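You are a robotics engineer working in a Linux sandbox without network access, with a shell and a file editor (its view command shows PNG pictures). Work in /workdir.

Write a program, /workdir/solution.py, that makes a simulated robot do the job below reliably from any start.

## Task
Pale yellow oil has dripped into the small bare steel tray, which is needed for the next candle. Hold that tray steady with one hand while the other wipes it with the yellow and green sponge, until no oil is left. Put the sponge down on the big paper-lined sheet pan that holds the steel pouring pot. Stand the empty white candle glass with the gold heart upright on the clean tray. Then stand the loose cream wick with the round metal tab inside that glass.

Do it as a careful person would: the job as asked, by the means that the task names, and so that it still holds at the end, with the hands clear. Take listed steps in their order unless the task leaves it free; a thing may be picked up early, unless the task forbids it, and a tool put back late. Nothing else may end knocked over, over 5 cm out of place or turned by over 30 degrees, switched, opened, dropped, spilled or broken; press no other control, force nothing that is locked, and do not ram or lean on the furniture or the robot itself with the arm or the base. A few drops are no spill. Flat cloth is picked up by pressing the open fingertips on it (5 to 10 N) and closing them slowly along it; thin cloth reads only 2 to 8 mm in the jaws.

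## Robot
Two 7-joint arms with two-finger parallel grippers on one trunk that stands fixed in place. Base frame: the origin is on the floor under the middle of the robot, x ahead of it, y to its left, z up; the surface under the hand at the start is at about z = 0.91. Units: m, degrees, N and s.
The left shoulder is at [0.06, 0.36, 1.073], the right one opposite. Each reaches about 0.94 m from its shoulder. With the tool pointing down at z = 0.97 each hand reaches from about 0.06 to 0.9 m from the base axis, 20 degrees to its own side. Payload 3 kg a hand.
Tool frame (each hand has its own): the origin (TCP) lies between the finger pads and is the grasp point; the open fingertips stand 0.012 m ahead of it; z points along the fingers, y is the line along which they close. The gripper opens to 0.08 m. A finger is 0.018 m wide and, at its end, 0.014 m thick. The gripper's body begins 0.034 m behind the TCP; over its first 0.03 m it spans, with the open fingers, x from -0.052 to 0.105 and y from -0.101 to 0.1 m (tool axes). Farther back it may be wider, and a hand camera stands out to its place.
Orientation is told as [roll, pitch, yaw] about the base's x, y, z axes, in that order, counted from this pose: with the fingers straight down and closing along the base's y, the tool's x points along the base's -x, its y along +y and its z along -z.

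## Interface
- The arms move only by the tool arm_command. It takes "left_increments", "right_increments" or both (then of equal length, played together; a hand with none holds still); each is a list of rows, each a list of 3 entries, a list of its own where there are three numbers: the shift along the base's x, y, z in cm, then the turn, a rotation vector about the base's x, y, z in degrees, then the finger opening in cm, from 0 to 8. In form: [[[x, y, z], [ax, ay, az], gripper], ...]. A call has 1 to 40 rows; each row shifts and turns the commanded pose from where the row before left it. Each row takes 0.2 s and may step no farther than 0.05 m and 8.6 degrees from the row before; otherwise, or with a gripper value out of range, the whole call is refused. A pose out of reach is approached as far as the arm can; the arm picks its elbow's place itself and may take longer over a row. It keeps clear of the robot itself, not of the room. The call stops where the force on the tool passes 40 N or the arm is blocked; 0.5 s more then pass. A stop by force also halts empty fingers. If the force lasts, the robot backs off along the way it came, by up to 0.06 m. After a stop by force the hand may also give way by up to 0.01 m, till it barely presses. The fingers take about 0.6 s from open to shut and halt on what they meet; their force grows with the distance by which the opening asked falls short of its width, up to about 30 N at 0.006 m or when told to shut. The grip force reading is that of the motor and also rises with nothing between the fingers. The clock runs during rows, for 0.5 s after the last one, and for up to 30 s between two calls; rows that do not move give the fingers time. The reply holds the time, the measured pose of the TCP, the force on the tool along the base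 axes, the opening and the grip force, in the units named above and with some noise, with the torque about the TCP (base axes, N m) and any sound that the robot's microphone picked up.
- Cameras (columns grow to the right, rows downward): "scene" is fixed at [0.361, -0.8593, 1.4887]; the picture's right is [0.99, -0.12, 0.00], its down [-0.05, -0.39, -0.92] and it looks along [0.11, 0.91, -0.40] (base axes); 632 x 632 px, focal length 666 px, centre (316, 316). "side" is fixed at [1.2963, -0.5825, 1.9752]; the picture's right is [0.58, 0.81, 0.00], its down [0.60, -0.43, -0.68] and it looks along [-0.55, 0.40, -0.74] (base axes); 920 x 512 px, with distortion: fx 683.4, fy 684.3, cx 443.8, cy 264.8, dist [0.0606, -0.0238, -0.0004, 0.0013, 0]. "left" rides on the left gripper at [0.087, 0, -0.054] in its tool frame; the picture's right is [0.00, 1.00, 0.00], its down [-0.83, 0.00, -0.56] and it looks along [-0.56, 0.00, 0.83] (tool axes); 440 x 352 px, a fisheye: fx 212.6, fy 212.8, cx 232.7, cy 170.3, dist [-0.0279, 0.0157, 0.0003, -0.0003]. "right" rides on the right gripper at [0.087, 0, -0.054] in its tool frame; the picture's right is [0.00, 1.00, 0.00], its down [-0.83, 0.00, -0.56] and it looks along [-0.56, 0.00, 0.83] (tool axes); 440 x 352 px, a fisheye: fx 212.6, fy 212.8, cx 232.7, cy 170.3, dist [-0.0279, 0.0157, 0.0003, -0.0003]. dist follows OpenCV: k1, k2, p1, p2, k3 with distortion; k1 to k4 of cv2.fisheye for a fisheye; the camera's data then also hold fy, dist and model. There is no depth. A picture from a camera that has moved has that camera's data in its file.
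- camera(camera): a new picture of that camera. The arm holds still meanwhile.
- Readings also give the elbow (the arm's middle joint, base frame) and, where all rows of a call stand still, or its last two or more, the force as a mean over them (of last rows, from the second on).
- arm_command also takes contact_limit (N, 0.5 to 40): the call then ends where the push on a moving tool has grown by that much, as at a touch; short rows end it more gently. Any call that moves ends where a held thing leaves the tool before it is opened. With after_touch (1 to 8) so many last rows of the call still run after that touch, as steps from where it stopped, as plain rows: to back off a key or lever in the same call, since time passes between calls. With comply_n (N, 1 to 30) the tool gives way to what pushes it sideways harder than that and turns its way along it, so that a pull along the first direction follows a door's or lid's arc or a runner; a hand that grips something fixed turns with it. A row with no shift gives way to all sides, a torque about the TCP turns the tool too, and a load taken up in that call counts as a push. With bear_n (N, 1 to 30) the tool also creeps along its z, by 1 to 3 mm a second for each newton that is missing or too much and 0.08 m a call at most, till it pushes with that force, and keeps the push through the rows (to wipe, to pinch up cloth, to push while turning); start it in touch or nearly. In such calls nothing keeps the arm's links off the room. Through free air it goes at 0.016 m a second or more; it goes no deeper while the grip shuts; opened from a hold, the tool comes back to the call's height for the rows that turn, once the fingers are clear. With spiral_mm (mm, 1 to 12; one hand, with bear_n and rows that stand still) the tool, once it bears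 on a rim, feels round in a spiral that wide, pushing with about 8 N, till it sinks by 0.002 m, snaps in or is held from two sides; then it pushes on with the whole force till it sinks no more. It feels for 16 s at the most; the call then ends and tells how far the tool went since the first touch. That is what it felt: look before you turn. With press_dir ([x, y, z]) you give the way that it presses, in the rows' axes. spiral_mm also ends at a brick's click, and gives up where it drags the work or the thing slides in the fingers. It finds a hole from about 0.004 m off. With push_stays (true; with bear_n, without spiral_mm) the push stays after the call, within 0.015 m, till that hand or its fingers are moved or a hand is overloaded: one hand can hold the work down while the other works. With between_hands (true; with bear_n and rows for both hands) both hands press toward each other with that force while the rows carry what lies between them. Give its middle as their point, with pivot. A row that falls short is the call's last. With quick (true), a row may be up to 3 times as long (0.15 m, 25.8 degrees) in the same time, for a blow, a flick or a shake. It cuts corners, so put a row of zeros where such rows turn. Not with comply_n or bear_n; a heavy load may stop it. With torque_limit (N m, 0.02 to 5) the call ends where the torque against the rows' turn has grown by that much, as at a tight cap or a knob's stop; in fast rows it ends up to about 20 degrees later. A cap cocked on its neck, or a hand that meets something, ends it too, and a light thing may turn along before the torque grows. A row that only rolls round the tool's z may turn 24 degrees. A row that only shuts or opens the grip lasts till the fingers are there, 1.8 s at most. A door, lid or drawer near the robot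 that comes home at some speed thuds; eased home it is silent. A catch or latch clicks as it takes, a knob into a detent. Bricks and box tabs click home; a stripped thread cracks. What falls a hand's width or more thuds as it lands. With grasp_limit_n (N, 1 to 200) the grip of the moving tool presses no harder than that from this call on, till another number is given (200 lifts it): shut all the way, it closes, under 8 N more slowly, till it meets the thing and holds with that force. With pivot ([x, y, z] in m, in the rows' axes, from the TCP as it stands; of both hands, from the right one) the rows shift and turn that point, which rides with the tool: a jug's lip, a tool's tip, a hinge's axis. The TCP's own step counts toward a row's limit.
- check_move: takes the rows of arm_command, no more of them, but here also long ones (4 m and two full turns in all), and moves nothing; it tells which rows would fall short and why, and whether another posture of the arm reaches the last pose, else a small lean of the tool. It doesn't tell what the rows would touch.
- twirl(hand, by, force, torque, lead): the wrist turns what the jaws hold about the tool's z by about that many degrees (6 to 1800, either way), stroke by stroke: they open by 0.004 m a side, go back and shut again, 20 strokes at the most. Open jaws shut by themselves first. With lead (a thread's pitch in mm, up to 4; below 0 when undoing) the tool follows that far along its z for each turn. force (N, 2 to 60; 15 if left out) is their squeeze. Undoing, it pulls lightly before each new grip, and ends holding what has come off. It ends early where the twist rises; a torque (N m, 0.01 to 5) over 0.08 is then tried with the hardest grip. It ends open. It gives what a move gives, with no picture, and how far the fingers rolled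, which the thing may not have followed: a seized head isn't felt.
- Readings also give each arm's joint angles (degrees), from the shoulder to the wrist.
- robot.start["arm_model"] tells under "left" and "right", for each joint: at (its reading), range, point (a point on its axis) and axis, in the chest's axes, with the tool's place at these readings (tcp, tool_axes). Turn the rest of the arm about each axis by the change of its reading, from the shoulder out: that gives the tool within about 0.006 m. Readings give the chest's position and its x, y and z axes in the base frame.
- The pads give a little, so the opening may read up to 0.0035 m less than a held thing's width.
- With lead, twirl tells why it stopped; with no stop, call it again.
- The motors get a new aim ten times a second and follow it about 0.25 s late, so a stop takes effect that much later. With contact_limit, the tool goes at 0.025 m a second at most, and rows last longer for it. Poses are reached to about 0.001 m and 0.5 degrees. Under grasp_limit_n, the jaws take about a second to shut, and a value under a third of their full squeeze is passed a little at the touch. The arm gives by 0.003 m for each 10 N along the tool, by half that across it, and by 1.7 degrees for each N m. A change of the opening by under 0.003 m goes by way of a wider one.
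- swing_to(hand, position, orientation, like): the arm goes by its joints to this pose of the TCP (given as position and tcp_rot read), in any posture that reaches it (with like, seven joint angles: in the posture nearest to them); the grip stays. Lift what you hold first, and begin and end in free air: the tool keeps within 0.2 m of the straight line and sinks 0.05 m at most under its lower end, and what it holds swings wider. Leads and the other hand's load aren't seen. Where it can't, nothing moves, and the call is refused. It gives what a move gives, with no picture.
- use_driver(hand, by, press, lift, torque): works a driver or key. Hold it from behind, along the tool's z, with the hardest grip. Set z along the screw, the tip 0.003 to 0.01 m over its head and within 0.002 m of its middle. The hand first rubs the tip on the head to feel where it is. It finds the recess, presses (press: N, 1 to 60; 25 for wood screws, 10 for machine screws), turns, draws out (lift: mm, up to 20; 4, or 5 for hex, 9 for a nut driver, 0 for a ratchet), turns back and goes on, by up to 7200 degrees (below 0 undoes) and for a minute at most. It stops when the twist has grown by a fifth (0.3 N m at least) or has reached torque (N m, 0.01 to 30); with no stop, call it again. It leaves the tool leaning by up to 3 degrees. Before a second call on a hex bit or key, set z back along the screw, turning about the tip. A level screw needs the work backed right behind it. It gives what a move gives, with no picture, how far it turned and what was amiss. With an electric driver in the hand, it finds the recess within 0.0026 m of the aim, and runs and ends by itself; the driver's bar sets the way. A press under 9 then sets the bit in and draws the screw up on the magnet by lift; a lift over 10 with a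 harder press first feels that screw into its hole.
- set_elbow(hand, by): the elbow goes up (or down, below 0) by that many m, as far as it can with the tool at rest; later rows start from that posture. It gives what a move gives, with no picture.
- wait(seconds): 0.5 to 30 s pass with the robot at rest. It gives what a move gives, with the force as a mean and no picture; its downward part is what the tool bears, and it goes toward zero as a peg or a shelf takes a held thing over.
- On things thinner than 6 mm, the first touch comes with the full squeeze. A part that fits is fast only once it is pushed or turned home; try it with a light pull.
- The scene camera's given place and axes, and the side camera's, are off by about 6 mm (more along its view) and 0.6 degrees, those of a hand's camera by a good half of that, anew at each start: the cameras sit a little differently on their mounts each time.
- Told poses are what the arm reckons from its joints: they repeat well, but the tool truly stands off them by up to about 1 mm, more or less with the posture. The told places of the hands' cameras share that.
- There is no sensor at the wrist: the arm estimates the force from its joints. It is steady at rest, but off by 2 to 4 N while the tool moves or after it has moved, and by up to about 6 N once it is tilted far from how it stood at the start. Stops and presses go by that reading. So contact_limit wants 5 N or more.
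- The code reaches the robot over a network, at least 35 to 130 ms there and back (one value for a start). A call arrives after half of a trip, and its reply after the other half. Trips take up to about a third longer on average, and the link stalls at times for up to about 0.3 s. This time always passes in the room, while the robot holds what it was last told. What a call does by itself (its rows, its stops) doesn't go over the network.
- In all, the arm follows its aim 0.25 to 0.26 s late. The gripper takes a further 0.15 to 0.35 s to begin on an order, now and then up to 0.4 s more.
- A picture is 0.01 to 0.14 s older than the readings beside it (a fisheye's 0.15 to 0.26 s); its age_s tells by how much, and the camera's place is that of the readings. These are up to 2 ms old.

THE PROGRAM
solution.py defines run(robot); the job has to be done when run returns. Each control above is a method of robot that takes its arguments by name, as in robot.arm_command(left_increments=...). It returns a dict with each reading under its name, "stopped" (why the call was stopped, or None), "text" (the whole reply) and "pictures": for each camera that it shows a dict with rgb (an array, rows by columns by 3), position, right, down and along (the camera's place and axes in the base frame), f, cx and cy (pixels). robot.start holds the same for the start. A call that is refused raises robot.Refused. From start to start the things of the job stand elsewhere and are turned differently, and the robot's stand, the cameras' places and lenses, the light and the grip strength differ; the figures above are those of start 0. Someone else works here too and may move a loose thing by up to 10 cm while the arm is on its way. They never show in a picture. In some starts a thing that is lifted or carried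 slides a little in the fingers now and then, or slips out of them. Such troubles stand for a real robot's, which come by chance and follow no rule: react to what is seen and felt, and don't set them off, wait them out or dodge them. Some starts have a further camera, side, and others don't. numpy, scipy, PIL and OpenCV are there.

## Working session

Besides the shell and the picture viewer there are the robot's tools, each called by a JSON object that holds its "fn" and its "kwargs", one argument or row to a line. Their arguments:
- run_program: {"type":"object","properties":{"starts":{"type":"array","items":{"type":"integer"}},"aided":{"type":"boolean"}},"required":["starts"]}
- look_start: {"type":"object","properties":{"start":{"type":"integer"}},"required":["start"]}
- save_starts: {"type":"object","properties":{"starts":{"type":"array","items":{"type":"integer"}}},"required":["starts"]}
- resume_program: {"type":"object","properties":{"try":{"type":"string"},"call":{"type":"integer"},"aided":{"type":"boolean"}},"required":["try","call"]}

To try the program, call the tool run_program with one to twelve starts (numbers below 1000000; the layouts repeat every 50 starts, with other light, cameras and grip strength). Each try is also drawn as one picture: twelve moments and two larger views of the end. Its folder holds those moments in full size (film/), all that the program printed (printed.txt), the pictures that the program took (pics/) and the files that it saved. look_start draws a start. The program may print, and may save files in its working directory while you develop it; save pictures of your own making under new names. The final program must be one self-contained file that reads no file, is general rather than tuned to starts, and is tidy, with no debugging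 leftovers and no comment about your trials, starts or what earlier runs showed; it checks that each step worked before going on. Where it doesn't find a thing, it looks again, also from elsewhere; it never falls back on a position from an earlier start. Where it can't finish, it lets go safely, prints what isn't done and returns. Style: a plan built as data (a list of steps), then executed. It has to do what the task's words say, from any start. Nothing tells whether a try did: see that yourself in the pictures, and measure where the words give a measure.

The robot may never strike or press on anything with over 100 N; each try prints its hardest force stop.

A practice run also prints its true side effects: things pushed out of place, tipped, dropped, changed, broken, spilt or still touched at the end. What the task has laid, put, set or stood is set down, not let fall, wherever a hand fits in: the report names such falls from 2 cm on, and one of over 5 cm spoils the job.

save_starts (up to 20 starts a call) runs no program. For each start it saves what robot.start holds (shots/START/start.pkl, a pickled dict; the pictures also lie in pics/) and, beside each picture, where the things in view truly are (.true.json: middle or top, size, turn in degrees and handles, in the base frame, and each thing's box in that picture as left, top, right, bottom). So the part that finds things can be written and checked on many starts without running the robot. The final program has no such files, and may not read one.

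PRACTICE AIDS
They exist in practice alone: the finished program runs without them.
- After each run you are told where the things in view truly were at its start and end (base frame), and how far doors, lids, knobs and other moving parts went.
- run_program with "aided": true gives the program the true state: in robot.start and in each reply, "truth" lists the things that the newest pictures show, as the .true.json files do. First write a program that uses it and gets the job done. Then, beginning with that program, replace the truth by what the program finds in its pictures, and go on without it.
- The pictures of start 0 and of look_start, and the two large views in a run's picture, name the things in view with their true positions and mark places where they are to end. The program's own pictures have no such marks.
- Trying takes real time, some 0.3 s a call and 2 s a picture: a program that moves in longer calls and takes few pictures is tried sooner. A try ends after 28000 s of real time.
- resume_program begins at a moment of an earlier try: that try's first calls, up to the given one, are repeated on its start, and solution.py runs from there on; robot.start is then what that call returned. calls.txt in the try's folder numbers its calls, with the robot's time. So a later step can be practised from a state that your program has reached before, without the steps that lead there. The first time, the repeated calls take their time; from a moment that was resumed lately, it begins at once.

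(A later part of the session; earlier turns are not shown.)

```bash
cd /workdir && cat src/a_geometry.py src/b_view.py
```

```text
"""Wipe the oil out of the steel tray, then stand the candle glass on it and the wick in the glass.

Lengths are in metres and angles in degrees. Things are found by laying their known shapes over the
pictures of the hand cameras. The job is the list PLAN at the end of this file.
"""
import math
from collections import namedtuple

import cv2
import numpy as np
from scipy.spatial.transform import Rotation

# ---------------------------------------------------------------- sizes

TABLE_Z = 0.910
FLOOR_Z = 0.913                             # the paper in the pan, and the floor of the tray
WORK_AREA = (0.20, 1.04, -0.50, 0.46)       # where things are looked for: x from, to, y from, to
TRAY_HALF = np.array([0.100, 0.070])
TRAY_FLOOR_HALF = np.array([0.088, 0.059])
PAN_HALF = np.array([0.2275, 0.165])
PAPER_HALF = np.array([0.198, 0.138])
SPONGE_HALF = np.array([0.045, 0.030])
SPONGE_HEIGHT = 0.032
GLASS_RADIUS, GLASS_HEIGHT, GLASS_FOOT = 0.040, 0.087, 0.014
WICK_LENGTH, TAB_RADIUS = 0.149, 0.0095
WICK_BOW = np.polyfit([0, 0.026, 0.046, 0.066, 0.086, 0.106, 0.126, 0.149],
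                      [0, 0.0052, 0.0099, 0.014, 0.0159, 0.0145, 0.0105, 0.0044], 5)

HANDS = ('left', 'right')
SIDE = {'left': 1, 'right': -1}
OTHER = {'left': 'right', 'right': 'left'}
SHOULDER = {hand: np.array([0.06, 0.36 * SIDE[hand], 1.073]) for hand in HANDS}
UPPER_ARM, FOREARM = 0.327, 0.393
UP = np.array([0.0, 0.0, 1.0])
FINGERS_DOWN = np.diag([-1.0, 1.0, -1.0])


# ---------------------------------------------------------------- geometry

def heading(yaw):
    """The level unit vector(s) at this yaw."""
    yaw = np.radians(yaw)
    return np.stack([np.cos(yaw), np.sin(yaw), 0 * yaw], -1)


def bearing(vector):
    return math.degrees(math.atan2(vector[1], vector[0]))


def wrap(angle, period=360):
    return (angle + period / 2) % period - period / 2


def length(vector):
    return float(np.linalg.norm(vector))


def unit(vectors):
    return vectors / (np.linalg.norm(vectors, axis=-1, keepdims=True) + 1e-12)


def turned(rotation_vector):
    return Rotation.from_rotvec(rotation_vector, degrees=True).as_matrix()


def at_height(point, z):
    return np.array([point[0], point[1], z])


def placed(flat, points):
    """Points (u, v, z) of a thing that lies at flat = (x, y, yaw); flat may be a stack of such."""
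    flat, points = np.asarray(flat, float)[..., None, :], np.asarray(points, float)
    cos, sin = np.cos(np.radians(flat[..., 2])), np.sin(np.radians(flat[..., 2]))
    u, v, z = points.T
    return np.stack([flat[..., 0] + cos * u - sin * v, flat[..., 1] + sin * u + cos * v, z + 0 * cos], -1)


def outline(half, z, step=0.008):
    """Points along the sides of a rectangle."""
    us, vs = (np.linspace(-h, h, int(2 * h / step) + 2)[1:-1] for h in half)
    return np.array([[u, s * half[1], z] for u in us for s in (-1, 1)]
                    + [[s * half[0], v, z] for v in vs for s in (-1, 1)])


def filled(half, z, step=0.012):
    """Points all over a rectangle."""
    us, vs = (np.linspace(-h, h, int(2 * h / step) + 2) for h in half)
    return np.array([[u, v, z] for u in us for v in vs])


def grid(area, step):
    """The (x, y) of a raster over the area, with x along the rows."""
    return np.stack(np.meshgrid(np.arange(area[0], area[1], step), np.arange(area[2], area[3], step),
                                indexing='ij'), -1)


def raised(points, z):
    return np.concatenate([points[..., :2], np.full(points.shape[:-1] + (1,), z)], -1)


def around(point, reach):
    return (point[0] - reach, point[0] + reach, point[1] - reach, point[1] + reach)


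def maximise(score, start, spread, rounds=7, count=120):
    """Cross-entropy search. score rates a stack of candidates; returns the best one and its score."""
    random = np.random.default_rng(0)
    best, spread = np.array(start, float), np.array(spread, float)
    for _ in range(rounds):
        candidates = best + spread * random.standard_normal((count, len(best)))
        candidates[0] = best
        scores = score(candidates)
        order = np.argsort(-scores)
        best = candidates[order[0]]
        spread = 0.75 * candidates[order[:max(8, count // 20)]].std(0) + 0.25 * spread
    return best, float(scores[order[0]])


class Pose:
    """A pose of a tool. The yaw isn't wrapped, so it also tells which way round the wrist is wound."""

    def __init__(self, position, yaw=0.0, pitch=0.0, roll=0.0):
        self.position = np.array(position, float)
        self.angles = np.array([yaw, pitch, roll], float)
        self.axes = Rotation.from_euler('xyz', [roll, pitch, yaw], degrees=True).as_matrix() @ FINGERS_DOWN

    @classmethod
    def from_axes(cls, position, axes, near_yaw):
        roll, pitch, yaw = Rotation.from_matrix(axes @ FINGERS_DOWN).as_euler('xyz', degrees=True)
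        return cls(position, near_yaw + wrap(yaw - near_yaw), pitch, roll)

    def at(self, position):
        return Pose(position, *self.angles)

    def shifted(self, shift):
        return self.at(self.position + shift)

    def at_height(self, z):
        return self.at(at_height(self.position, z))

    def backed(self, distance):
        return self.shifted(-distance * self.axes[:, 2])


Frame = namedtuple('Frame', 'position axes')


def relative(frame, base):
    """The frame as seen from the base."""
    return Frame((frame.position - base.position) @ base.axes, base.axes.T @ frame.axes)


def carried(frame, base):
    """Where a frame that rides on the base is in the room."""
    return Frame(base.position + base.axes @ frame.position, base.axes @ frame.axes)


def wick_shape(along):
    """Points of the wick in its own frame: the origin is the tab, z stands on the tab, the wick bows toward x."""
    along = np.asarray(along, float)
    return np.stack([np.polyval(WICK_BOW, along), 0 * along, along], -1)


def wick_point(wick, along):
    return wick.position + wick.axes @ wick_shape(along)


def wick_direction(wick, along):
    """The direction, toward the tip, of the nearly straight half of the wick that holds this point."""
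    start, end = (0.01, 0.066) if along < WICK_LENGTH / 2 else (0.086, WICK_LENGTH)
    return unit(wick_point(wick, end) - wick_point(wick, start))


def lean_of(wick):
    return math.degrees(math.acos(min(wick.axes[2, 2], 1)))


def lying_wicks(flats, bow):
    """The frames of wicks that rest on the tab's edge and the tip, bowed to the left (1) or the right (-1).

    flats holds the (x, y, yaw) of their middles.
    """
    along = unit(heading(flats[:, 2]) - 0.052 * UP)
    across = bow * heading(flats[:, 2] + 90)
    tabs = raised(flats[:, :2] - WICK_LENGTH / 2 * along[:, :2], FLOOR_Z + TAB_RADIUS - 0.001)
    return Frame(tabs, np.stack([across, np.cross(along, across), along], -1))


def standing_wicks(glass, places):
    """The frames of wicks that stand in the glass. places holds the tab's (x, y) from its middle, and the yaw."""
    return Frame(raised(glass + places[:, :2], FLOOR_Z + GLASS_FOOT + 0.001), turned(places[:, 2:3] * UP))


def leaning_wicks(glass, places):
    """The same for wicks that lean on the rim toward that yaw. A fourth figure is the wick's turn about itself."""
    tabs, outward = raised(glass + places[:, :2], FLOOR_Z + GLASS_FOOT + 0.004), heading(places[:, 2])
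    along = unit(at_height(glass, FLOOR_Z + GLASS_HEIGHT) + (GLASS_RADIUS - 0.004) * outward - tabs)
    across = unit(np.cross(along, outward))
    straight = np.stack([np.cross(across, along), across, along], -1)
    return Frame(tabs, straight @ turned(places[:, 3:] * UP) @ turned([0, -10.4, 0]))      # the bow meets the rim


# ---------------------------------------------------------------- the robot's shape and reach

GRIPPER_BALLS = np.array(
    [[0, y, z, r] for y in np.linspace(-0.078, 0.078, 7) for z, r in ((-0.058, 0.025), (-0.08, 0.03))]
    + [[-0.038, 0, -0.053, 0.02], [-0.038, 0, -0.072, 0.02], [0.094, 0, -0.064, 0.02], [0.06, 0, -0.085, 0.012],
       [0, 0.05, -0.125, 0.035], [0, -0.05, -0.125, 0.035]]
    + [[0, 0, z, 0.05] for z in (-0.125, -0.17, -0.215, -0.26)])
FOREARM_SHARES = (0, 0.15, 0.3, 0.5)


def finger_balls(opening):
    return np.array([[0, s * (opening / 2 + out), z, r] for s in (-1, 1)
                     for out, z, r in ((0.007, 0.003, 0.010), (0.012, -0.009, 0.011), (0.017, -0.022, 0.013))])


def balls_on(pose, balls):
    return np.c_[pose.position + balls[:, :3] @ pose.axes.T, balls[:, 3]]


def wrist_and_elbow(hand, pose):
    shoulder, along = SHOULDER[hand], pose.axes[:, 2]
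    flange, elbow = pose.position - 0.207 * along, shoulder + UPPER_ARM * UP
    for _ in range(3):
        wrist = flange + 0.088 * unit(elbow - flange - along * ((elbow - flange) @ along))
        span, line = min(length(wrist - shoulder), UPPER_ARM + FOREARM), unit(wrist - shoulder)
        ahead = (UPPER_ARM ** 2 - FOREARM ** 2 + span ** 2) / (2 * span)
        elbow = shoulder + ahead * line + math.sqrt(max(UPPER_ARM ** 2 - ahead ** 2, 0)) * unit(UP - line * line[2])
    return wrist, elbow


def spare_reach(hand, pose):
    """How much farther the arm could stretch; below 0 the pose is out of reach."""
    return UPPER_ARM + FOREARM - 0.006 - length(wrist_and_elbow(hand, pose)[0] - SHOULDER[hand])


def within_reach(hand, pose):
    """The pose, drawn toward the shoulder as far as the arm needs."""
    lack = max(0.01 - spare_reach(hand, pose), 0)
    return pose.shifted(1.1 * lack * heading(bearing(SHOULDER[hand] - pose.position)))


def arm_balls(hand, pose, opening):
    """Balls (x, y, z, radius) that fill the fingers, the hand and the forearm."""
    local = np.vstack([GRIPPER_BALLS, finger_balls(opening)])
    wrist, elbow = wrist_and_elbow(hand, pose)
    forearm = [[*(wrist + t * (elbow - wrist)), 0.075] for t in FOREARM_SHARES]
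    return np.vstack([balls_on(pose, local), forearm])


def gap_between(balls, others):
    apart = np.linalg.norm(balls[:, None, :3] - others[None, :, :3], axis=-1)
    return float((apart - balls[:, None, 3] - others[None, :, 3]).min())


def gap_to_posts(balls, posts):
    """The least gap between the balls and upright cylinders (x, y, radius, top)."""
    gaps = [np.hypot(np.maximum(np.hypot(balls[:, 0] - x, balls[:, 1] - y) - radius, 0),
                     np.maximum(balls[:, 2] - top, 0)) - balls[:, 3] for x, y, radius, top in posts]
    return float(np.min(gaps)) if gaps else 1.0


def easy_yaw(hand, point):
    """The yaw in the middle of the wrist's range at this place."""
    return bearing(point - SHOULDER[hand]) - 45 * SIDE[hand]


def wrist_yaw(hand, point, yaw):
    """This yaw as the wrist can take it at that place, or None."""
    turn = wrap(yaw - easy_yaw(hand, point))
    return easy_yaw(hand, point) + turn if abs(turn) < 140 else None


# ---------------------------------------------------------------- pictures

def ramp(values, low, high):
    """-1 at low, +1 at high, a straight line in between."""
    return np.clip(2 * (values - low) / (high - low) - 1, -1, 1).astype(np.float32)


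def white_of(picture):
    """The colour of the grey gripper body at the foot of a hand camera's picture."""
    rows, columns = picture['rgb'].shape[:2]
    return np.median(picture['rgb'][int(0.95 * rows):, columns // 3:2 * columns // 3].reshape(-1, 3), 0) + 4.0


def doubled(across, down):
    """A vector in the picture with its angle doubled, so that opposite directions count as the same."""
    return np.stack([across ** 2 - down ** 2, 2 * across * down], -1)


def edge_directions(logs):
    """For each pixel the doubled direction across the edge there; its length nears 1 on a clear edge."""
    across, down = (cv2.Sobel(logs, -1, *order, scale=1 / 8) for order in ((1, 0), (0, 1)))
    strength = cv2.GaussianBlur((across ** 2 + down ** 2).sum(-1), (0, 0), 1.0)
    return cv2.GaussianBlur(doubled(across, down).sum(2), (0, 0), 1.0) / (strength[..., None] + 0.0008)


class View:
    """A picture of a hand's fisheye camera, with its colours counted from a known white."""

    def __init__(self, picture, white, hidden=()):
        self.position = np.array(picture['position'], float)
        self.axes = np.array([picture['right'], picture['down'], picture['along']], float)
        self.focal = np.array([picture['f'], picture.get('fy', picture['f'])], np.float32)
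        self.centre = np.array([picture['cx'], picture['cy']], np.float32)
        self.lens = np.array(picture['dist'][:4], np.float32)
        rgb = cv2.GaussianBlur(picture['rgb'].astype(np.float32), (0, 0), 0.6)
        self.logs = np.log((rgb + 4) / white).astype(np.float32)
        self.clear = self._clear_part(rgb, hidden)
        self.unburnt = self.clear * (rgb.max(-1) < 245)
        light = self.logs[..., 1]
        red = (self.logs[..., 0] - light) * (rgb.min(-1) < 235)
        yellow = (light - self.logs[..., 2]) * (rgb.min(-1) < 235)
        self.strand = np.dstack([self.logs[..., 2], red + yellow, self.clear])
        self.edges = edge_directions(self.logs) * self.clear[..., None]
        self.oil = (yellow - red) * self.unburnt
        self.grey = np.minimum(ramp(np.maximum(red, yellow), 0.32, 0.14),
                               np.maximum(ramp(light, -1.5, -1.0), -0.3)) * self.clear
        self.green = np.minimum(ramp(red, -0.02, -0.26), ramp(yellow, 0.0, 0.2)) * self.clear
        self.paper = np.minimum(ramp(red / np.maximum(yellow, 0.05), 0.80, 0.62),
                                np.minimum(ramp(yellow, 0.2, 0.32), ramp(red, 0.06, 0.16))) * self.clear

    def _clear_part(self, rgb, hidden):
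        """1 inside the lens's circle where no part of the robot is in the way, else 0."""
        rows, columns = np.indices(rgb.shape[:2])
        across = (columns - self.centre[0]) / self.focal[0]
        down = (rows - self.centre[1]) / self.focal[1]
        clear = ((np.hypot(across, down) < 1.05) & (down < 0.67 - 0.3 * across ** 2)).astype(np.float32)
        return self._blank(clear, hidden)

    def _blank(self, layer, balls):
        angles = np.linspace(0, 2 * np.pi, 16)[:, None]
        for *centre, radius in balls:
            offset = np.array(centre) - self.position
            if offset @ self.axes[2] > radius:
                across = unit(np.cross(offset, self.axes[1]))
                ring = np.cos(angles) * across + np.sin(angles) * np.cross(unit(offset), across)
                cv2.fillConvexPoly(layer, self.project(centre + radius * ring).astype(np.int32), 0)
        return layer

    def ignore_lines_in(self, balls):
        self.strand[..., 2] = self._blank(self.strand[..., 2].copy(), balls)

    def project(self, points):
        local = ((np.asarray(points) - self.position) @ self.axes.T).astype(np.float32)
        off_axis = np.hypot(local[..., 0], local[..., 1]) + 1e-9
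        angle = np.minimum(np.arctan2(off_axis, local[..., 2]), 1.6)
        a2, k = angle * angle, self.lens
        bent = angle * (1 + a2 * (k[0] + a2 * (k[1] + a2 * (k[2] + a2 * k[3]))))
        return local[..., :2] * (bent / off_axis)[..., None] * self.focal + self.centre

    def read(self, layer, points):
        """The layer's values at a two-dimensional stack of points in the room; 0 outside the picture."""
        return cv2.remap(layer, self.project(points), None, cv2.INTER_LINEAR)


def seen(views, layer, points):
    """A layer's value at the points, as the mean over the views that show them."""
    total = sum(view.read(getattr(view, layer), points) for view in views)
    return total / np.maximum(sum(view.read(view.clear, points) for view in views), 1)


def stamp(points, yaw, step):
    """A square raster, with the points (u, v) turned by the yaw about its middle; its cells add up to 1."""
    reach = math.ceil(np.linalg.norm(points[:, :2], axis=1).max() / step)
    raster = np.zeros((2 * reach + 1,) * 2, np.float32)
    np.add.at(raster, tuple((np.rint(placed([0, 0, yaw], points)[:, :2] / step).astype(int) + reach).T), 1)
    return raster / len(points)


def sweep(raster, step, points, yaws):
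    """For each yaw and each cell of the raster: its mean over the points (u, v) laid there."""
    return np.array([cv2.filter2D(raster, -1, stamp(points, yaw, step), borderType=cv2.BORDER_CONSTANT)
                     for yaw in yaws])


def find_pattern(views, pattern, area, step, least):
    """Where a level pattern fits best, as (x, y, yaw), or None if it fits less well than least.

    The pattern is a list of (layer, weight, points); it looks the same after half a turn.
    """
    cells, yaws = grid(area, step), np.arange(0, 180, 6)
    scores = sum(weight * sweep(seen(views, layer, raised(cells, points[:, 2].mean())), step, points, yaws)
                 for layer, weight, points in pattern)
    turn, row, column = np.unravel_index(scores.argmax(), scores.shape)

    def score(flats):
        return sum(weight * seen(views, layer, placed(flats, points)).mean(1) for layer, weight, points in pattern)

    flat, fit = maximise(score, [*cells[row, column], yaws[turn]], [step, step, 3], count=60)
    find_pattern.fit = fit
    return flat if fit > least else None


def band(half, z, *offsets):
    """Outlines at these distances outside a rectangle (below 0: inside it)."""
    return np.vstack([outline(half + offset, z) for offset in offsets])


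# ---------------------------------------------------------------- finding the things

def find_sponge(views, area=WORK_AREA):
    top = TABLE_Z + SPONGE_HEIGHT - 0.002
    return find_pattern(views, [('green', 0.5, band(SPONGE_HALF, top, -0.0015, -0.005, -0.009, -0.018)),
                                ('green', -0.5, band(SPONGE_HALF, top, 0.0015, 0.005, 0.009))], area, 0.005, 0.45)


def find_tray(views, area=WORK_AREA):
    rim = TABLE_Z + 0.009
    return find_pattern(views, [('grey', 0.5, band(TRAY_HALF, rim, -0.004, -0.008, -0.013, -0.025)),
                                ('grey', -0.5, band(TRAY_HALF, rim, 0.0, 0.004, 0.008, 0.015))], area, 0.006, 0.4)


def find_pan(views, area=WORK_AREA):
    """The pan is tan paper inside a steel rim."""
    table = band(PAN_HALF, TABLE_Z + 0.026, 0.006, 0.014)
    return find_pattern(views, [('grey', 0.3, band(PAN_HALF, TABLE_Z + 0.023, -0.002, -0.007, -0.012)),
                                ('paper', 0.2, band(PAPER_HALF, FLOOR_Z, -0.008, -0.04)),
                                ('grey', -0.3, table), ('paper', -0.2, table)], area, 0.008, 0.2)


def find_oil(views, tray):
    """The oily spots (u, v) on the tray's floor, and the share of the floor that could be judged."""
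    step = 0.002
    half = TRAY_FLOOR_HALF - 0.004
    cells = grid((-half[0], half[0], -half[1], half[1]), step)
    points = placed(tray, raised(cells, FLOOR_Z).reshape(-1, 3)).reshape(cells.shape[:2] + (3,))
    stain = np.full(cells.shape[:2], np.nan)
    for view in views:
        fair = cv2.erode(np.float32((view.read(view.unburnt, points) > 0.99) & (view.read(view.green, points) < -0.2)),
                         np.ones((5, 5)))
        if fair.mean() > 0.2:
            oil = view.read(view.oil, points)
            oil = cv2.GaussianBlur((oil - np.median(oil[fair > 0])) * fair, (0, 0), 1.5)
            stain = np.fmin(stain, np.where(fair > 0, oil, np.nan))     # a reflection shows in one view only
    count, labels = cv2.connectedComponents(np.uint8(stain > 0.06))
    patches = [k for k in range(1, count) if (labels == k).sum() >= 12 and stain[labels == k].max() > 0.1]
    find_oil.stain = stain
    return cells[np.isin(labels, patches)], float(np.isfinite(stain).mean())


def glass_fit(view, places, margin):
    """How well a white glass that stands on each of these places fits the picture."""
    away = unit(raised(places - view.position, 0))[:, None]
    foot, top, radius = GLASS_FOOT, GLASS_HEIGHT, GLASS_RADIUS + 0.001
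    rim, base, sides = np.arange(0, 360, 10), np.arange(120, 250, 20), np.linspace(foot, top, 7)[1:-1]
    angles = np.radians(np.r_[rim, base, 90 + 0 * sides, 270 + 0 * sides])[:, None]
    middle = places[:, None] + np.r_[top + 0 * rim, foot + 0 * base, sides, sides][:, None] * UP
    outward = np.cos(angles) * away + np.sin(angles) * np.cross(UP, away)
    inner, contour, outer = (middle + (radius + k * margin) * outward for k in (-1, 0, 1))
    onward = np.where(np.arange(len(angles))[:, None] < len(rim) + len(base), np.cross(UP, outward), UP)
    tangent = unit(view.project(contour + 0.002 * onward) - view.project(contour))
    aligned = -(view.read(view.edges, contour) * doubled(tangent[..., 0], tangent[..., 1])).sum(-1)
    step = np.tanh(np.abs(view.read(view.logs, inner) - view.read(view.logs, outer)).max(-1) / 0.25)
    grey = sum(view.read(view.grey, middle + share * radius * outward) for share in (0.35, 0.85)) / 2
    return (0.5 * aligned + 0.2 * step * view.read(view.clear, outer) + 0.3 * grey).mean(1)


def find_glass(views, area):
    """The (x, y) of the white glass, standing upright, or None."""
    def score(places, margin=0.002):
        return np.mean([glass_fit(view, places, margin) for view in views], 0)

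    cells = raised(grid(area, 0.004).reshape(-1, 2), FLOOR_Z)
    rough = np.concatenate([score(part, 0.003) for part in np.array_split(cells, len(cells) // 2000 + 1)])
    place, fit = maximise(lambda places: score(places) - 500 * (places[:, 2] - FLOOR_Z) ** 2,
                          cells[rough.argmax()], [0.004, 0.004, 0.004], 6)
    find_glass.fit = [fit, 100 * (place[2] - FLOOR_Z)]
    return place[:2] if fit > 0.7 else None


def is_cream(middle, *sides):
    """Whether a line is warm in colour, or at least warmer than a cool ground."""
    return middle[..., 1] > np.minimum(np.max(sides, 0)[..., 1] + 0.035, 0.05)


def strand_evidence(middle, *sides):
    """0 to 1 for a thin cream line on an even ground: paler than a coloured one, or warmer than a grey one."""
    low, high = np.min(sides, 0), np.max(sides, 0)
    rise = middle - high - 0.25 * (high - low)
    contrast = np.maximum(rise[..., 0] * (low[..., 1] > 0.35), rise[..., 1] * (high[..., 1] < 0.4))
    even = np.clip((0.6 - (high - low)[..., 0]) / 0.3, 0, 1)
    return np.tanh(np.maximum(contrast, 0) / 0.15) * even * low[..., 2] * is_cream(middle, *sides)


def wick_fit(view, wicks):
    """How well each of a stack of wick frames fits the picture, from 0 to 1."""
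    def shown(local):
        points = wicks.position[:, None] + np.einsum('nij,mj->nmi', wicks.axes, local)
        return view.project(points), np.linalg.norm(points - view.position, axis=-1, keepdims=True)

    def read(layer, pixels):
        return cv2.remap(layer, pixels.astype(np.float32), None, cv2.INTER_LINEAR)

    def bordered(pixels, normals):
        return (read(view.edges, pixels) * doubled(normals[..., 0], normals[..., 1])).sum(-1)

    line, distance = shown(wick_shape(np.r_[np.linspace(0.01, WICK_LENGTH - 0.003, 26), WICK_LENGTH + 0.005]))
    across, radius = unit(np.gradient(line, axis=1))[..., ::-1] * [1, -1], 0.0012 * view.focal[0] / distance
    samples = [read(view.strand, line + k * (radius + 2) * across) for k in (0, -1, 1, -1.8, 1.8)]
    borders = np.minimum(*(bordered(line + k * (radius + 0.7) * across, across) for k in (-1, 1)))
    strand = 0.6 * strand_evidence(*samples) + 0.4 * np.maximum(borders, 0) * is_cream(*samples)
    edge, _ = shown(TAB_RADIUS * heading(np.arange(0, 360, 30)))
    outward = unit(edge - edge.mean(1, keepdims=True))
    step = np.abs(read(view.logs, edge - 1.2 * outward) - read(view.logs, edge + 2.0 * outward)).max(-1)
    tab = (np.tanh(step / 0.25) * read(view.clear, edge)).mean(1)
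    return 0.75 * strand[:, :-1].mean(1) + 0.25 * tab - 0.06 * strand[:, -1]       # the last point is past the tip


def rim_balls(flat, half, z, radius):
    points = placed(flat, outline(half, z, radius))
    return np.c_[points, np.full(len(points), radius)]


def lying_wick_guesses(view, area, count=6):
    """The (x, y, yaw) and bow of the places where thin pale lines follow the wick's curve best."""
    step, pad = 0.0025, 32
    cells = raised(grid(area, step / 2), FLOOR_Z + 0.005)
    raster = view.read(view.strand, cells)
    raster[..., 2] *= np.linalg.norm((cells - view.position)[..., :2], axis=-1) < 0.3      # farther off it is too thin
    lines = []
    for direction in np.arange(8) * 22.5:
        shift = np.rint(3 * heading(direction + 90)[:2]).astype(int)
        evidence = strand_evidence(raster, *(np.roll(raster, k * shift, (0, 1)) for k in (-1, 1, -2, 2)))
        lines.append(np.pad(cv2.dilate(np.float32(evidence), np.ones((3, 3)))[::2, ::2], pad))
    rows, columns = np.array(lines[0].shape) - 2 * pad
    shape, guesses = wick_shape(np.linspace(0.01, WICK_LENGTH - 0.003, 16)), []
    for bow in (-1, 1):
        for yaw in range(0, 360, 4):
            points = placed([0, 0, yaw], np.c_[shape[:, 2] - WICK_LENGTH / 2, bow * shape[:, 0], shape[:, 1]])
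            total = np.zeros((rows, columns), np.float32)
            for (i, j), along in zip(np.rint(points[:, :2] / step).astype(int) + pad, np.gradient(points, axis=0)):
                total += lines[round(bearing(along) / 22.5) % 8][i:i + rows, j:j + columns]
            _, best, _, (column, row) = cv2.minMaxLoc(total)
            guesses.append((best, np.array([area[0] + row * step, area[2] + column * step, yaw]), bow))
    chosen = []
    for _, flat, bow in sorted(guesses, key=lambda guess: -guess[0]):
        if all(length(flat[:2] - other[:2]) > 0.02 or abs(wrap(flat[2] - other[2])) > 20 for other, _ in chosen):
            chosen.append((flat, bow))
    return chosen[:count]


def only(frames):
    return Frame(frames.position[0], frames.axes[0])


def find_lying_wick(views, area, rims):
    """The frame of the wick where it lies on its side, or None. rims are balls over shiny edges that aren't it."""
    found = []
    for view in views:
        view.ignore_lines_in(rims)
        for flat, bow in lying_wick_guesses(view, area):
            flat, fit = maximise(lambda flats: wick_fit(view, lying_wicks(flats, bow)), flat, [0.007, 0.007, 3], 7, 250)
            found.append((fit, only(lying_wicks(flat[None], bow))))
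    fit, wick = max(found, key=lambda entry: entry[0])
    find_lying_wick.fit = sorted([round(f[0], 2) for f in found])[::-1]
    return wick if fit > 0.58 else None


def find_wick_in_glass(views, glass):
    """The frame of the wick where it stands or leans in the glass, or None."""
    room, found = GLASS_RADIUS - TAB_RADIUS - 0.002, []
    guesses = np.random.default_rng(0).uniform([-room, -room, 0, 0], [room, room, 360, 360], (30000, 4))
    for wicks in (standing_wicks, leaning_wicks):
        def score(places):
            fit = np.mean([wick_fit(view, wicks(glass, places)) for view in views], 0)
            return fit - 50 * np.maximum(np.hypot(places[:, 0], places[:, 1]) - room, 0)

        for guess in guesses[np.argsort(-score(guesses))[:6]]:
            place, fit = maximise(score, guess, [0.003, 0.003, 8, 25], 7, 250)
            found.append((fit, only(wicks(glass, place[None]))))
    fit, wick = max(found, key=lambda entry: entry[0])
    find_wick_in_glass.fit = [max(f[0] for f in found[:6]), max(f[0] for f in found[6:])]
    return wick if fit > 0.3 else None


def refit_wick(views, wick, along, turn):
    """The frame of a wick that is pinched at along, as the pictures show it, or None if they don't.

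    It may have turned about its own axes by about turn. A shift is put down to the camera's mount, unless the wick
    has clearly slid through the jaws.
    """
    pivot, spread = wick_shape(along), np.r_[0.004, 0.004, 0.004, turn]

    def frames(changes):
        turns = turned(changes[:, 3:])
        return Frame(wick.position + (pivot + changes[:, :3] - turns @ pivot) @ wick.axes.T, wick.axes @ turns)

    def score(changes):
        fit = np.mean([wick_fit(view, frames(changes)) for view in views], 0)
        return fit - 0.008 * ((changes / spread) ** 2).sum(1)

    change, fit = maximise(score, np.zeros(6), spread, rounds=9, count=1000)
    refit_wick.fit = np.r_[fit, 1000 * change[:3], change[3:]]
    change[:3] *= [0, 0, abs(change[2]) > 0.009]
    return only(frames(change[None])) if fit > 0.3 else None


def free_paper(views, pan, step):
    """A raster over the pan, and for each cell how far it is from anything that isn't bare paper."""
    cells = grid(around(pan, length(PAN_HALF)), step)
    offsets = cells - pan[:2]
    inside = ((np.abs(offsets @ heading(pan[2])[:2]) < PAPER_HALF[0])
              & (np.abs(offsets @ heading(pan[2] + 90)[:2]) < PAPER_HALF[1]))
    bare = seen(views, 'paper', raised(cells, FLOOR_Z)) > 0.1
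    return cells, cv2.distanceTransform(np.uint8(inside & bare), cv2.DIST_L2, 5) * step
```

```bash
cd /workdir && cat src/c_choices.py src/d_arms.py dev/debug.py
```

```text
# ---------------------------------------------------------------- choosing grips and places

SPONGE_GRIP_Z, SPONGE_PITCH, SPONGE_SQUEEZED = 0.937, -18, 0.04
HOLD_Z, HOLD_PITCH, HOLD_OPENING = 0.927, -18, 0.04
GLASS_GRIP_Z, GLASS_PITCH = 0.985, -22
WICK_GRIP_Z = 0.926
WICK_LOW_GRIP, WICK_TIP_GRIP = 0.028, 0.135     # how far from the tab the wick is pinched
WICK_SET_BACK = [0, 4, 0]                       # it topples easily toward its bow, so it is set down leaning away

Wipe = namedtuple('Wipe', 'hand yaw low high hold crowded')


def choose_wipe(tray, oil, hand=None):
    """Which hand wipes, between which (u, v) the sponge's middle goes, and where the other hand presses.

    The hands face each other along the tray, with the holding one at the end that is free of oil.
    The given hand keeps the sponge if there is room for it.
    """
    end = 1 if oil[:, 0].mean() > 0 else -1
    room = TRAY_FLOOR_HALF - SPONGE_HALF - [0.003, 0.005]
    middle = (oil.min(0) + oil.max(0)) / 2
    low, high = (np.clip(middle + sign * np.array([0.01, 0.03]), -room, room) for sign in (-1, 1))
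    low[0], high[0] = np.sort(end * np.maximum(end * np.array([low[0], high[0]]), 0.02))
    centre, options = at_height(tray, FLOOR_Z), []
    for wiper in HANDS:
        yaws = [wrist_yaw(wiper, centre, tray[2] + turn) for turn in (0, 180)]
        for yaw in (yaw for yaw in yaws if yaw is not None):
            corners = placed(tray, [[u, v, SPONGE_GRIP_Z] for u in (low[0], high[0]) for v in (low[1], high[1])])
            swept = np.vstack([arm_balls(wiper, Pose(corner, yaw, SPONGE_PITCH), 0.045) for corner in corners])
            for turn in (-30, -15, 0, 15, 30, 150, 165, 180, 195, 210):
                hold_yaw = wrist_yaw(OTHER[wiper], centre, tray[2] + turn)
                tips = np.abs(placed([0, 0, turn], filled([0.009, HOLD_OPENING / 2 + 0.014], 0))[:, :2]).max(0)
                u, v = TRAY_FLOOR_HALF - 0.003 - tips
                for aside in (-v, 0, v) if hold_yaw is not None else ():
                    hold = Pose(placed(tray, [[-end * u, aside, HOLD_Z]])[0], hold_yaw, HOLD_PITCH)
                    holder = arm_balls(OTHER[wiper], hold, HOLD_OPENING)
                    gap, crowded = gap_between(swept, holder), gap_between(swept, holder[-len(FOREARM_SHARES):]) < 0.045
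                    options.append((min(gap, 0.04) + 0.1 * gap - 0.1 * abs(aside)
                                    + (0.03 if wiper == hand else 0.008 if wiper == 'right' else 0),
                                    Wipe(wiper, yaw, low, high, hold, crowded)))
    return max(options, key=lambda option: option[0])[1]


def wipe_strokes(wipe):
    """The sponge's way as (u, v): from the oil's middle outward, then in lanes across and along the tray."""
    shares = [(0.5, 0.5), (0.2, 0.3), (0.8, 0.3), (0.8, 0.7), (0.2, 0.7),
              (0, 0), (1, 0), (1, 1), (0, 1), (0, 0), (0.5, 0), (0.5, 1), (1, 1), (1, 0),
              (0, 0.25), (1, 0.5), (0, 0.75), (0.5, 0.5)]
    return wipe.low + np.array(shares) * (wipe.high - wipe.low)


def sponge_grip(hand, sponge, next_yaw=None):
    """The pose that takes the sponge across its width with the least turning of the wrist."""
    point = at_height(sponge, SPONGE_GRIP_Z)
    easy = bearing(point - SHOULDER[hand])
    wanted = easy if next_yaw is None else (2 * easy + next_yaw) / 3
    yaws = [wrist_yaw(hand, point, sponge[2] + turn) for turn in (0, 180)]
    return Pose(point, min((yaw for yaw in yaws if yaw is not None), key=lambda yaw: abs(yaw - wanted)), SPONGE_PITCH)


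def sponge_rest(hand, views, pan, wick, posts):
    """The pose that lays the sponge on bare paper in the pan, clear of the wick and the posts, or None."""
    step = 0.003
    cells, room = free_paper(views, pan, step)
    if wick is not None:
        for point in [wick_point(wick, along) for along in np.linspace(0, WICK_LENGTH, 16)]:
            room = np.minimum(room, np.linalg.norm(cells - point[:2], axis=-1) - 0.028)
    footprint = np.vstack([filled(SPONGE_HALF, 0, step / 2), filled([0.009, 0.036], 0, step / 2)])
    far = np.linalg.norm(cells - SHOULDER[hand][:2], axis=-1)
    options = []
    for yaw in bearing(at_height(pan, 0) - SHOULDER[hand]) + np.arange(-60, 61, 6):
        clearance = cv2.erode(np.float32(room), np.uint8(stamp(footprint, yaw, step) > 0))
        merit = np.where(clearance > 0.002, np.minimum(clearance, 0.009) - 0.08 * far, -1)
        row, column = np.unravel_index(merit.argmax(), merit.shape)
        level = Pose(at_height(cells[row, column], SPONGE_GRIP_Z + 0.003), yaw, SPONGE_PITCH)
        hinge = np.cross(UP, heading(bearing(SHOULDER[hand] - level.position)))
        for lean in (0, 5, 10) if merit[row, column] > -1 else ():
            pose = Pose.from_axes(level.position, turned(lean * hinge) @ level.axes, yaw)
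            if spare_reach(hand, pose) > -0.003 and gap_to_posts(arm_balls(hand, pose, 0.074), posts) > 0.01:
                options.append((merit[row, column] - 0.0004 * lean, pose))
    return max(options, key=lambda option: option[0])[1] if options else None


def glass_grip(centre):
    """The right hand pinches the wall on its own side and leans back toward its shoulder."""
    yaw = bearing(at_height(centre, 0) - SHOULDER['right'])
    return Pose(at_height(centre, GLASS_GRIP_Z) + (GLASS_RADIUS - 0.002) * heading(yaw - 90), yaw, GLASS_PITCH)


def glass_post(centre):
    return (centre[0], centre[1], GLASS_RADIUS, FLOOR_Z + GLASS_HEIGHT)


def wick_grip(wick):
    """The right hand pinches the lying wick near the tab, which leaves the tip free for the left.

    The fingers stand as upright as the reach allows, so that the wick lies well inside the pads.
    """
    point = at_height(wick_point(wick, WICK_LOW_GRIP), WICK_GRIP_Z)
    easy = easy_yaw('right', point)
    yaw = easy + np.clip(wrap(bearing(wick_direction(wick, WICK_LOW_GRIP)) - easy), -155, 155)
    poses = [Pose(point, yaw, pitch) for pitch in range(-3, -16, -2)]
    return next((pose for pose in poses if spare_reach('right', pose) > 0.004), poses[-1])


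def offering_pose(held):
    """The pose in which the right hand points the held wick's tip up and toward the left hand."""
    poses = [Pose([0.48, -0.12, 1.06], yaw, -45) for yaw in range(30, 150, 3)]
    return min(poses, key=lambda pose: abs(bearing(wick_direction(carried(held, pose), WICK_TIP_GRIP)) - 90))


def tip_grip(wick):
    """The left hand takes the tip with its fingers along the wick, closing in the plane of its bow."""
    along, point = -wick_direction(wick, WICK_TIP_GRIP), wick_point(wick, WICK_TIP_GRIP)
    easy = easy_yaw('left', point)
    poses = [Pose.from_axes(point, np.c_[normal, np.cross(along, normal), along], easy)
             for normal in (wick.axes[:, 1], -wick.axes[:, 1])]
    return min(poses, key=lambda pose: abs(pose.angles[0] - easy))


def standing_pose(held, tab):
    """The pose in which the left hand holds the wick upright with its tab at this point."""
    yaw = bearing(tab - SHOULDER['left'])
    axes = turned((yaw - Pose.from_axes(tab, held.axes.T, 0).angles[0]) * UP) @ held.axes.T
    return Pose.from_axes(tab - axes @ held.position, axes, yaw)


# ---------------------------------------------------------------- moving and looking

SAFE_Z = 1.08
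PARK = {hand: Pose([0.38, 0.50 * SIDE[hand], 1.22], -45 * SIDE[hand]) for hand in HANDS}
SPONGE_BALLS = np.array([[x * 0.95 - 0.003, y, 0.01 + x * 0.31, 0.022]
                         for x in (-0.032, 0, 0.032) for y in (-0.015, 0.015)])


class Trouble(Exception):
    """A step didn't work. The message tells what was seen or felt."""


def rows_between(start, goal, step):
    yaw, pitch, roll = np.abs(goal.angles - start.angles)
    return max(length(goal.position - start.position) / step, math.hypot(yaw + roll, pitch) / 8.4)


def steps_along(start, path, step):
    """The poses, one for each row, that lead from the start through the path."""
    poses = [start]
    for goal in path:
        last = poses[-1]
        shift, turn = goal.position - last.position, goal.angles - last.angles
        count = math.ceil(rows_between(last, goal, step) - 0.02)
        poses += [Pose(last.position + shift * k / count, *(last.angles + turn * k / count))
                  for k in range(1, count + 1)]
    return poses


class Arms:
    """Both arms, moved through poses in the base frame."""

    def __init__(self, robot):
        self.robot, self.readings = robot, robot.start
        self.white = {hand: white_of(robot.start['pictures'][hand]) for hand in HANDS}
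        self.opening = {hand: 0.08 for hand in HANDS}
        self.load = {hand: None for hand in HANDS}
        self.taken_at = {}      # for each hand: the pose in which it took its load
        self.loose_at = {}      # for each thing that has come loose: where the hand was

    def pose(self, hand):
        roll, pitch, yaw = self.readings[hand + '_tcp_rot']
        joints = self.readings[hand + '_joint angles']
        wound = SIDE[hand] * (joints[6] - joints[0] - joints[2])
        return Pose(self.readings[hand + '_position'], wound + wrap(yaw - wound), pitch, roll)

    def width(self, hand):
        return self.readings[hand + '_grip_width']

    def holds(self, hand, thing):
        """Whether the jaws read as they do with this thing between them."""
        width = self.width(hand)
        if thing == 'sponge':
            return self.readings[hand + '_finger_force'] > 2.5 and width < 0.06
        return 0.003 < width < 0.009 if thing == 'glass' else 0.0002 < width < 0.004

    def view(self, hand, picture):
        """The picture without the robot's own parts, unless the wick is held in front of them."""
        if 'wick' in self.load.values():
            return View(picture, self.white[hand])
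        own = finger_balls(self.width(hand))
        own = np.vstack([own, SPONGE_BALLS]) if self.load[hand] == 'sponge' else own
        other = arm_balls(OTHER[hand], self.pose(OTHER[hand]), self.width(OTHER[hand]))
        return View(picture, self.white[hand], np.vstack([balls_on(self.pose(hand), own), other]))

    def look(self, hand):
        return self.view(hand, self.robot.camera(camera=hand)['pictures'][hand])

    def _send(self, tracks, **options):
        """Plays one list of poses for each hand, all of one length. Returns why it stopped, or None."""
        rows = {hand + '_increments': [
            [(100 * (b.position - a.position)).tolist(),
             Rotation.from_matrix(b.axes @ a.axes.T).as_rotvec(degrees=True).tolist(), 100 * self.opening[hand]]
            for a, b in zip(track, track[1:])] for hand, track in tracks.items()}
        for first in range(0, max(len(part) for part in rows.values()), 40):
            self.readings = self.robot.arm_command(**{key: part[first:first + 40] for key, part in rows.items()},
                                                   **options)
            for hand in tracks:
                thing = self.load[hand]
                if thing and not self.holds(hand, thing):
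                    self.load[hand], self.loose_at[thing] = None, self.pose(hand).position
                    raise Trouble(f'the {thing} has left the {hand} hand')
            if self.readings['stopped']:
                return self.readings['stopped']
        return None

    def _play(self, tracks, rest, **options):
        """Plays the tracks, then so many rows at rest. It goes on where a load has only shifted in the jaws."""
        count = max(len(track) for track in tracks.values()) + rest
        tracks = {hand: track + track[-1:] * (count - len(track)) for hand, track in tracks.items()}
        for _ in range(4):
            stopped = self._send(tracks, **options)
            if 'left the tool' not in (stopped or ''):
                break
            row = np.sum([[rows_between(self.pose(hand), pose, 0.04) for pose in track]
                          for hand, track in tracks.items()], 0).argmin()
            tracks = {hand: [self.pose(hand)] + track[row:] for hand, track in tracks.items()}
        return stopped

    def _follow(self, tracks, rest, slack=0.02, **options):
        stopped = self._play(tracks, rest, **options)
        if stopped:
            raise Trouble(f'a move was stopped: {stopped}')
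        for hand, track in tracks.items():
            if length(self.pose(hand).position - track[-1].position) > slack:
                raise Trouble(f'the {hand} hand fell short of its goal')

    def go(self, hand, *path, step=0.04, rest=1, **options):
        self._follow({hand: steps_along(self.pose(hand), path, step)}, rest, **options)

    def feel(self, hand, goal, force=6):
        """Goes slowly toward the goal, and tells whether it touched something on the way."""
        return bool(self._play({hand: steps_along(self.pose(hand), [goal], 0.004)}, 0, contact_limit=force))

    def set_opening(self, hand, opening, rest=1):
        self.opening[hand] = opening
        self._play({hand: [self.pose(hand)]}, rest)

    def lower_elbow(self, hand, by):
        self.readings = self.robot.set_elbow(hand=hand, by=-by)

    def closes_on(self, hand, thing, opening=0.0):
        """Closes the jaws and tells whether they have the thing. If not, they open again."""
        before = self.opening[hand]
        self.set_opening(hand, opening, 2)
        if not self.holds(hand, thing):
            self.set_opening(hand, before, 2)
            return False
        self.load[hand], self.taken_at[hand] = thing, self.pose(hand)
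        return True

    def seize(self, hand, thing, opening=0.0):
        if not self.closes_on(hand, thing, opening):
            raise Trouble(f"the {hand} hand didn't close on the {thing}")

    def release(self, hand, *openings):
        self.load[hand] = None
        for opening in openings:
            self.set_opening(hand, opening)

    def route(self, hand, goal, height=SAFE_Z):
        """A path to the goal that does its long way and its turning above the things on the table."""
        start = self.pose(hand)
        if length(goal.position[:2] - start.position[:2]) < 0.03 and length(goal.angles - start.angles) < 20:
            return [goal]
        lifted = [pose.at_height(height) for pose in (start, goal) if pose.position[2] < height - 0.005]
        return [within_reach(hand, pose) for pose in lifted] + [goal]

    def travel(self, hand, goal, other_goal=None, height=SAFE_Z, step=0.04):
        """Takes the hand to the goal. The other one goes to its own goal, or out of the way, and starts first."""
        other = OTHER[hand]
        own = steps_along(self.pose(hand), self.route(hand, goal, height), step)
        first = steps_along(self.pose(other), self.route(other, other_goal or PARK[other], height), 0.04)
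        balls = [[arm_balls(h, pose, self.opening[h]) for pose in track] for h, track in ((hand, own), (other, first))]

        def gap(row, other_row):
            return gap_between(balls[0][np.clip(row, 0, len(own) - 1)], balls[1][min(other_row, len(first) - 1)])

        wanted = min(0.05, gap(0, 0), gap(len(own), len(first))) - 0.005
        delay = next((delay for delay in range(0, len(first), 2)
                      if all(gap(row - delay, row) > wanted for row in range(len(own) + delay))), len(first))
        self._follow({hand: own[:1] * delay + own, other: first}, 1)

    def rise(self):
        """Lifts the empty hands straight up from whatever they are at."""
        low = [hand for hand in HANDS if self.load[hand] is None and self.pose(hand).position[2] < 1.02]
        if low:
            self._play({hand: steps_along(self.pose(hand), [within_reach(hand, self.pose(hand).at_height(1.04))], 0.02)
                        for hand in low}, 0)


# ---- development logging
import pickle, traceback, builtins
_logf = open('log.txt', 'w')
def print(*a, **k):
    builtins.print(*a, file=_logf, flush=True)
    if not str(a[0]).startswith(('  ', '==')): builtins.print(*a)
LOG = dict(step='', looks=[], job=None, n=0)
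def _r(v, k=3): return np.round(np.asarray(v, float), k).tolist()
def _truth(T):
    out = []
    for t in T or []:
        if 'centre' in t and t['name'] in ('sponge', 'drip tray', 'tabbed wick', 'candle glass'):
            out.append('%s%s y%s t%s' % (t['name'].split()[-1][:2], t['centre'], t.get('yaw', t.get('top_z')), t.get('tilt', '')))
    return ' '.join(out)
_play0 = Arms._play
def _play(self, tracks, rest, **o):
    try:
        return _play0(self, tracks, rest, **o)
    finally:
        L = self.readings
        for h, tr in tracks.items():
            if len(tr) > 1 or len(tracks) == 1:
                print('   %6.1f %s n%d' % (L['time_s'], h[0], len(tr) - 1), L[h + '_position'], _r(self.pose(h).angles, 0), 'e%.1f' % (1000 * length(self.pose(h).position - tr[-1].position)),
                      'F', L[h + '_wrist_force'], 'w', L[h + '_grip_width'], L[h + '_finger_force'], 'q', [int(q) for q in L[h + '_joint angles']], list(o)[:1] or '', (L['stopped'] or '').replace('the force on the tool changed by as much as was asked','touch').replace("; the commanded pose now lies on the row's line",''),
                      [l for l in L['text'].split('\n') if 'sound' in l] or '')
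Arms._play = _play
_view0 = Arms.view
def _view(self, hand, picture):
    v = _view0(self, hand, picture); v.n = len(LOG['looks'])
    p = {k: x for k, x in picture.items() if k != 'rgb'}; p['png'] = cv2.imencode('.png', picture['rgb'])[1]
    j = LOG['job']
    LOG['looks'].append(dict(hand=hand, pic=p, step=LOG['step'], load=dict(self.load), white=self.white, opening=dict(self.opening),
        readings={k: x for k, x in self.readings.items() if k not in ('pictures', 'arm_model')},
        job={k: (tuple(x) if isinstance(x, Frame) else x) for k, x in vars(j).items() if k in ('pan', 'tray', 'sponge', 'glass', 'wick', 'held_wick')}))
    return v
Arms.view = _view
def _show(x):
    if isinstance(x, Frame) and LOG['step'][:4] in ('hand', 'hang', 'stan'): return 'z%s' % _r(x.axes[:, 2], 3)
    if isinstance(x, Frame): return 'tab%s z%s x%s mid%s' % (_r(x.position, 4), _r(x.axes[:, 2], 2), _r(x.axes[:, 0], 2), _r(x.position + x.axes @ [0.004, 0, 0.0755], 4))
    if isinstance(x, tuple): return ' '.join(str(_show(y)) for y in x)
    if isinstance(x, np.ndarray): return _r(x, 4) if x.ndim == 1 else '%d pts %s' % (len(x), _r(x.mean(0)) if len(x) else '')
    return x if x is None else round(x, 3)
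def _logged(name, fitter):
    f = globals()[name]
    def g(views, *a, **k):
        out = f(views, *a, **k); globals()[name].__dict__.update(f.__dict__)
        fit = getattr(globals().get(fitter), 'fit', '')
        print('  >', name, [v.n for v in views], _show(out), 'fit', _r(fit, 2) if not isinstance(fit, str) else '', (' T' + str([(t['centre'], t['tilt']) for t in LOG['looks'][-1]['readings'].get('truth') or [] if t['name'] == 'tabbed wick'])) if name == 'refit_wick' else '')
        return out
    globals()[name] = g
for _n, _f in (('find_sponge', 'find_pattern'), ('find_tray', 'find_pattern'), ('find_pan', 'find_pattern'), ('find_oil', ''), ('find_glass', 'find_glass'), ('find_lying_wick', 'find_lying_wick'), ('refit_wick', 'refit_wick'), ('find_wick_in_glass', 'find_wick_in_glass')):
    _logged(_n, _f)
def _step(f):
    def g(job):
        LOG['step'] = f.__name__; print('== %s t=%.1f' % (f.__name__, job.arms.readings['time_s']), _truth(job.arms.readings.get('truth'))); return f(job)
    return g
PLAN = [s._replace(steps=[_step(f) for f in s.steps]) for s in PLAN]
ENDING = ENDING._replace(steps=[_step(f) for f in ENDING.steps])
_init0 = Job.__init__
def _init(self, robot): _init0(self, robot); LOG['job'] = self
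Job.__init__ = _init
_run0 = run
def run(robot):
    try: _run0(robot)
    except Exception: print(traceback.format_exc())
    finally:
        print('END t', LOG['job'].arms.readings['time_s']); pickle.dump(LOG['looks'], open('looks.pkl', 'wb'))
```

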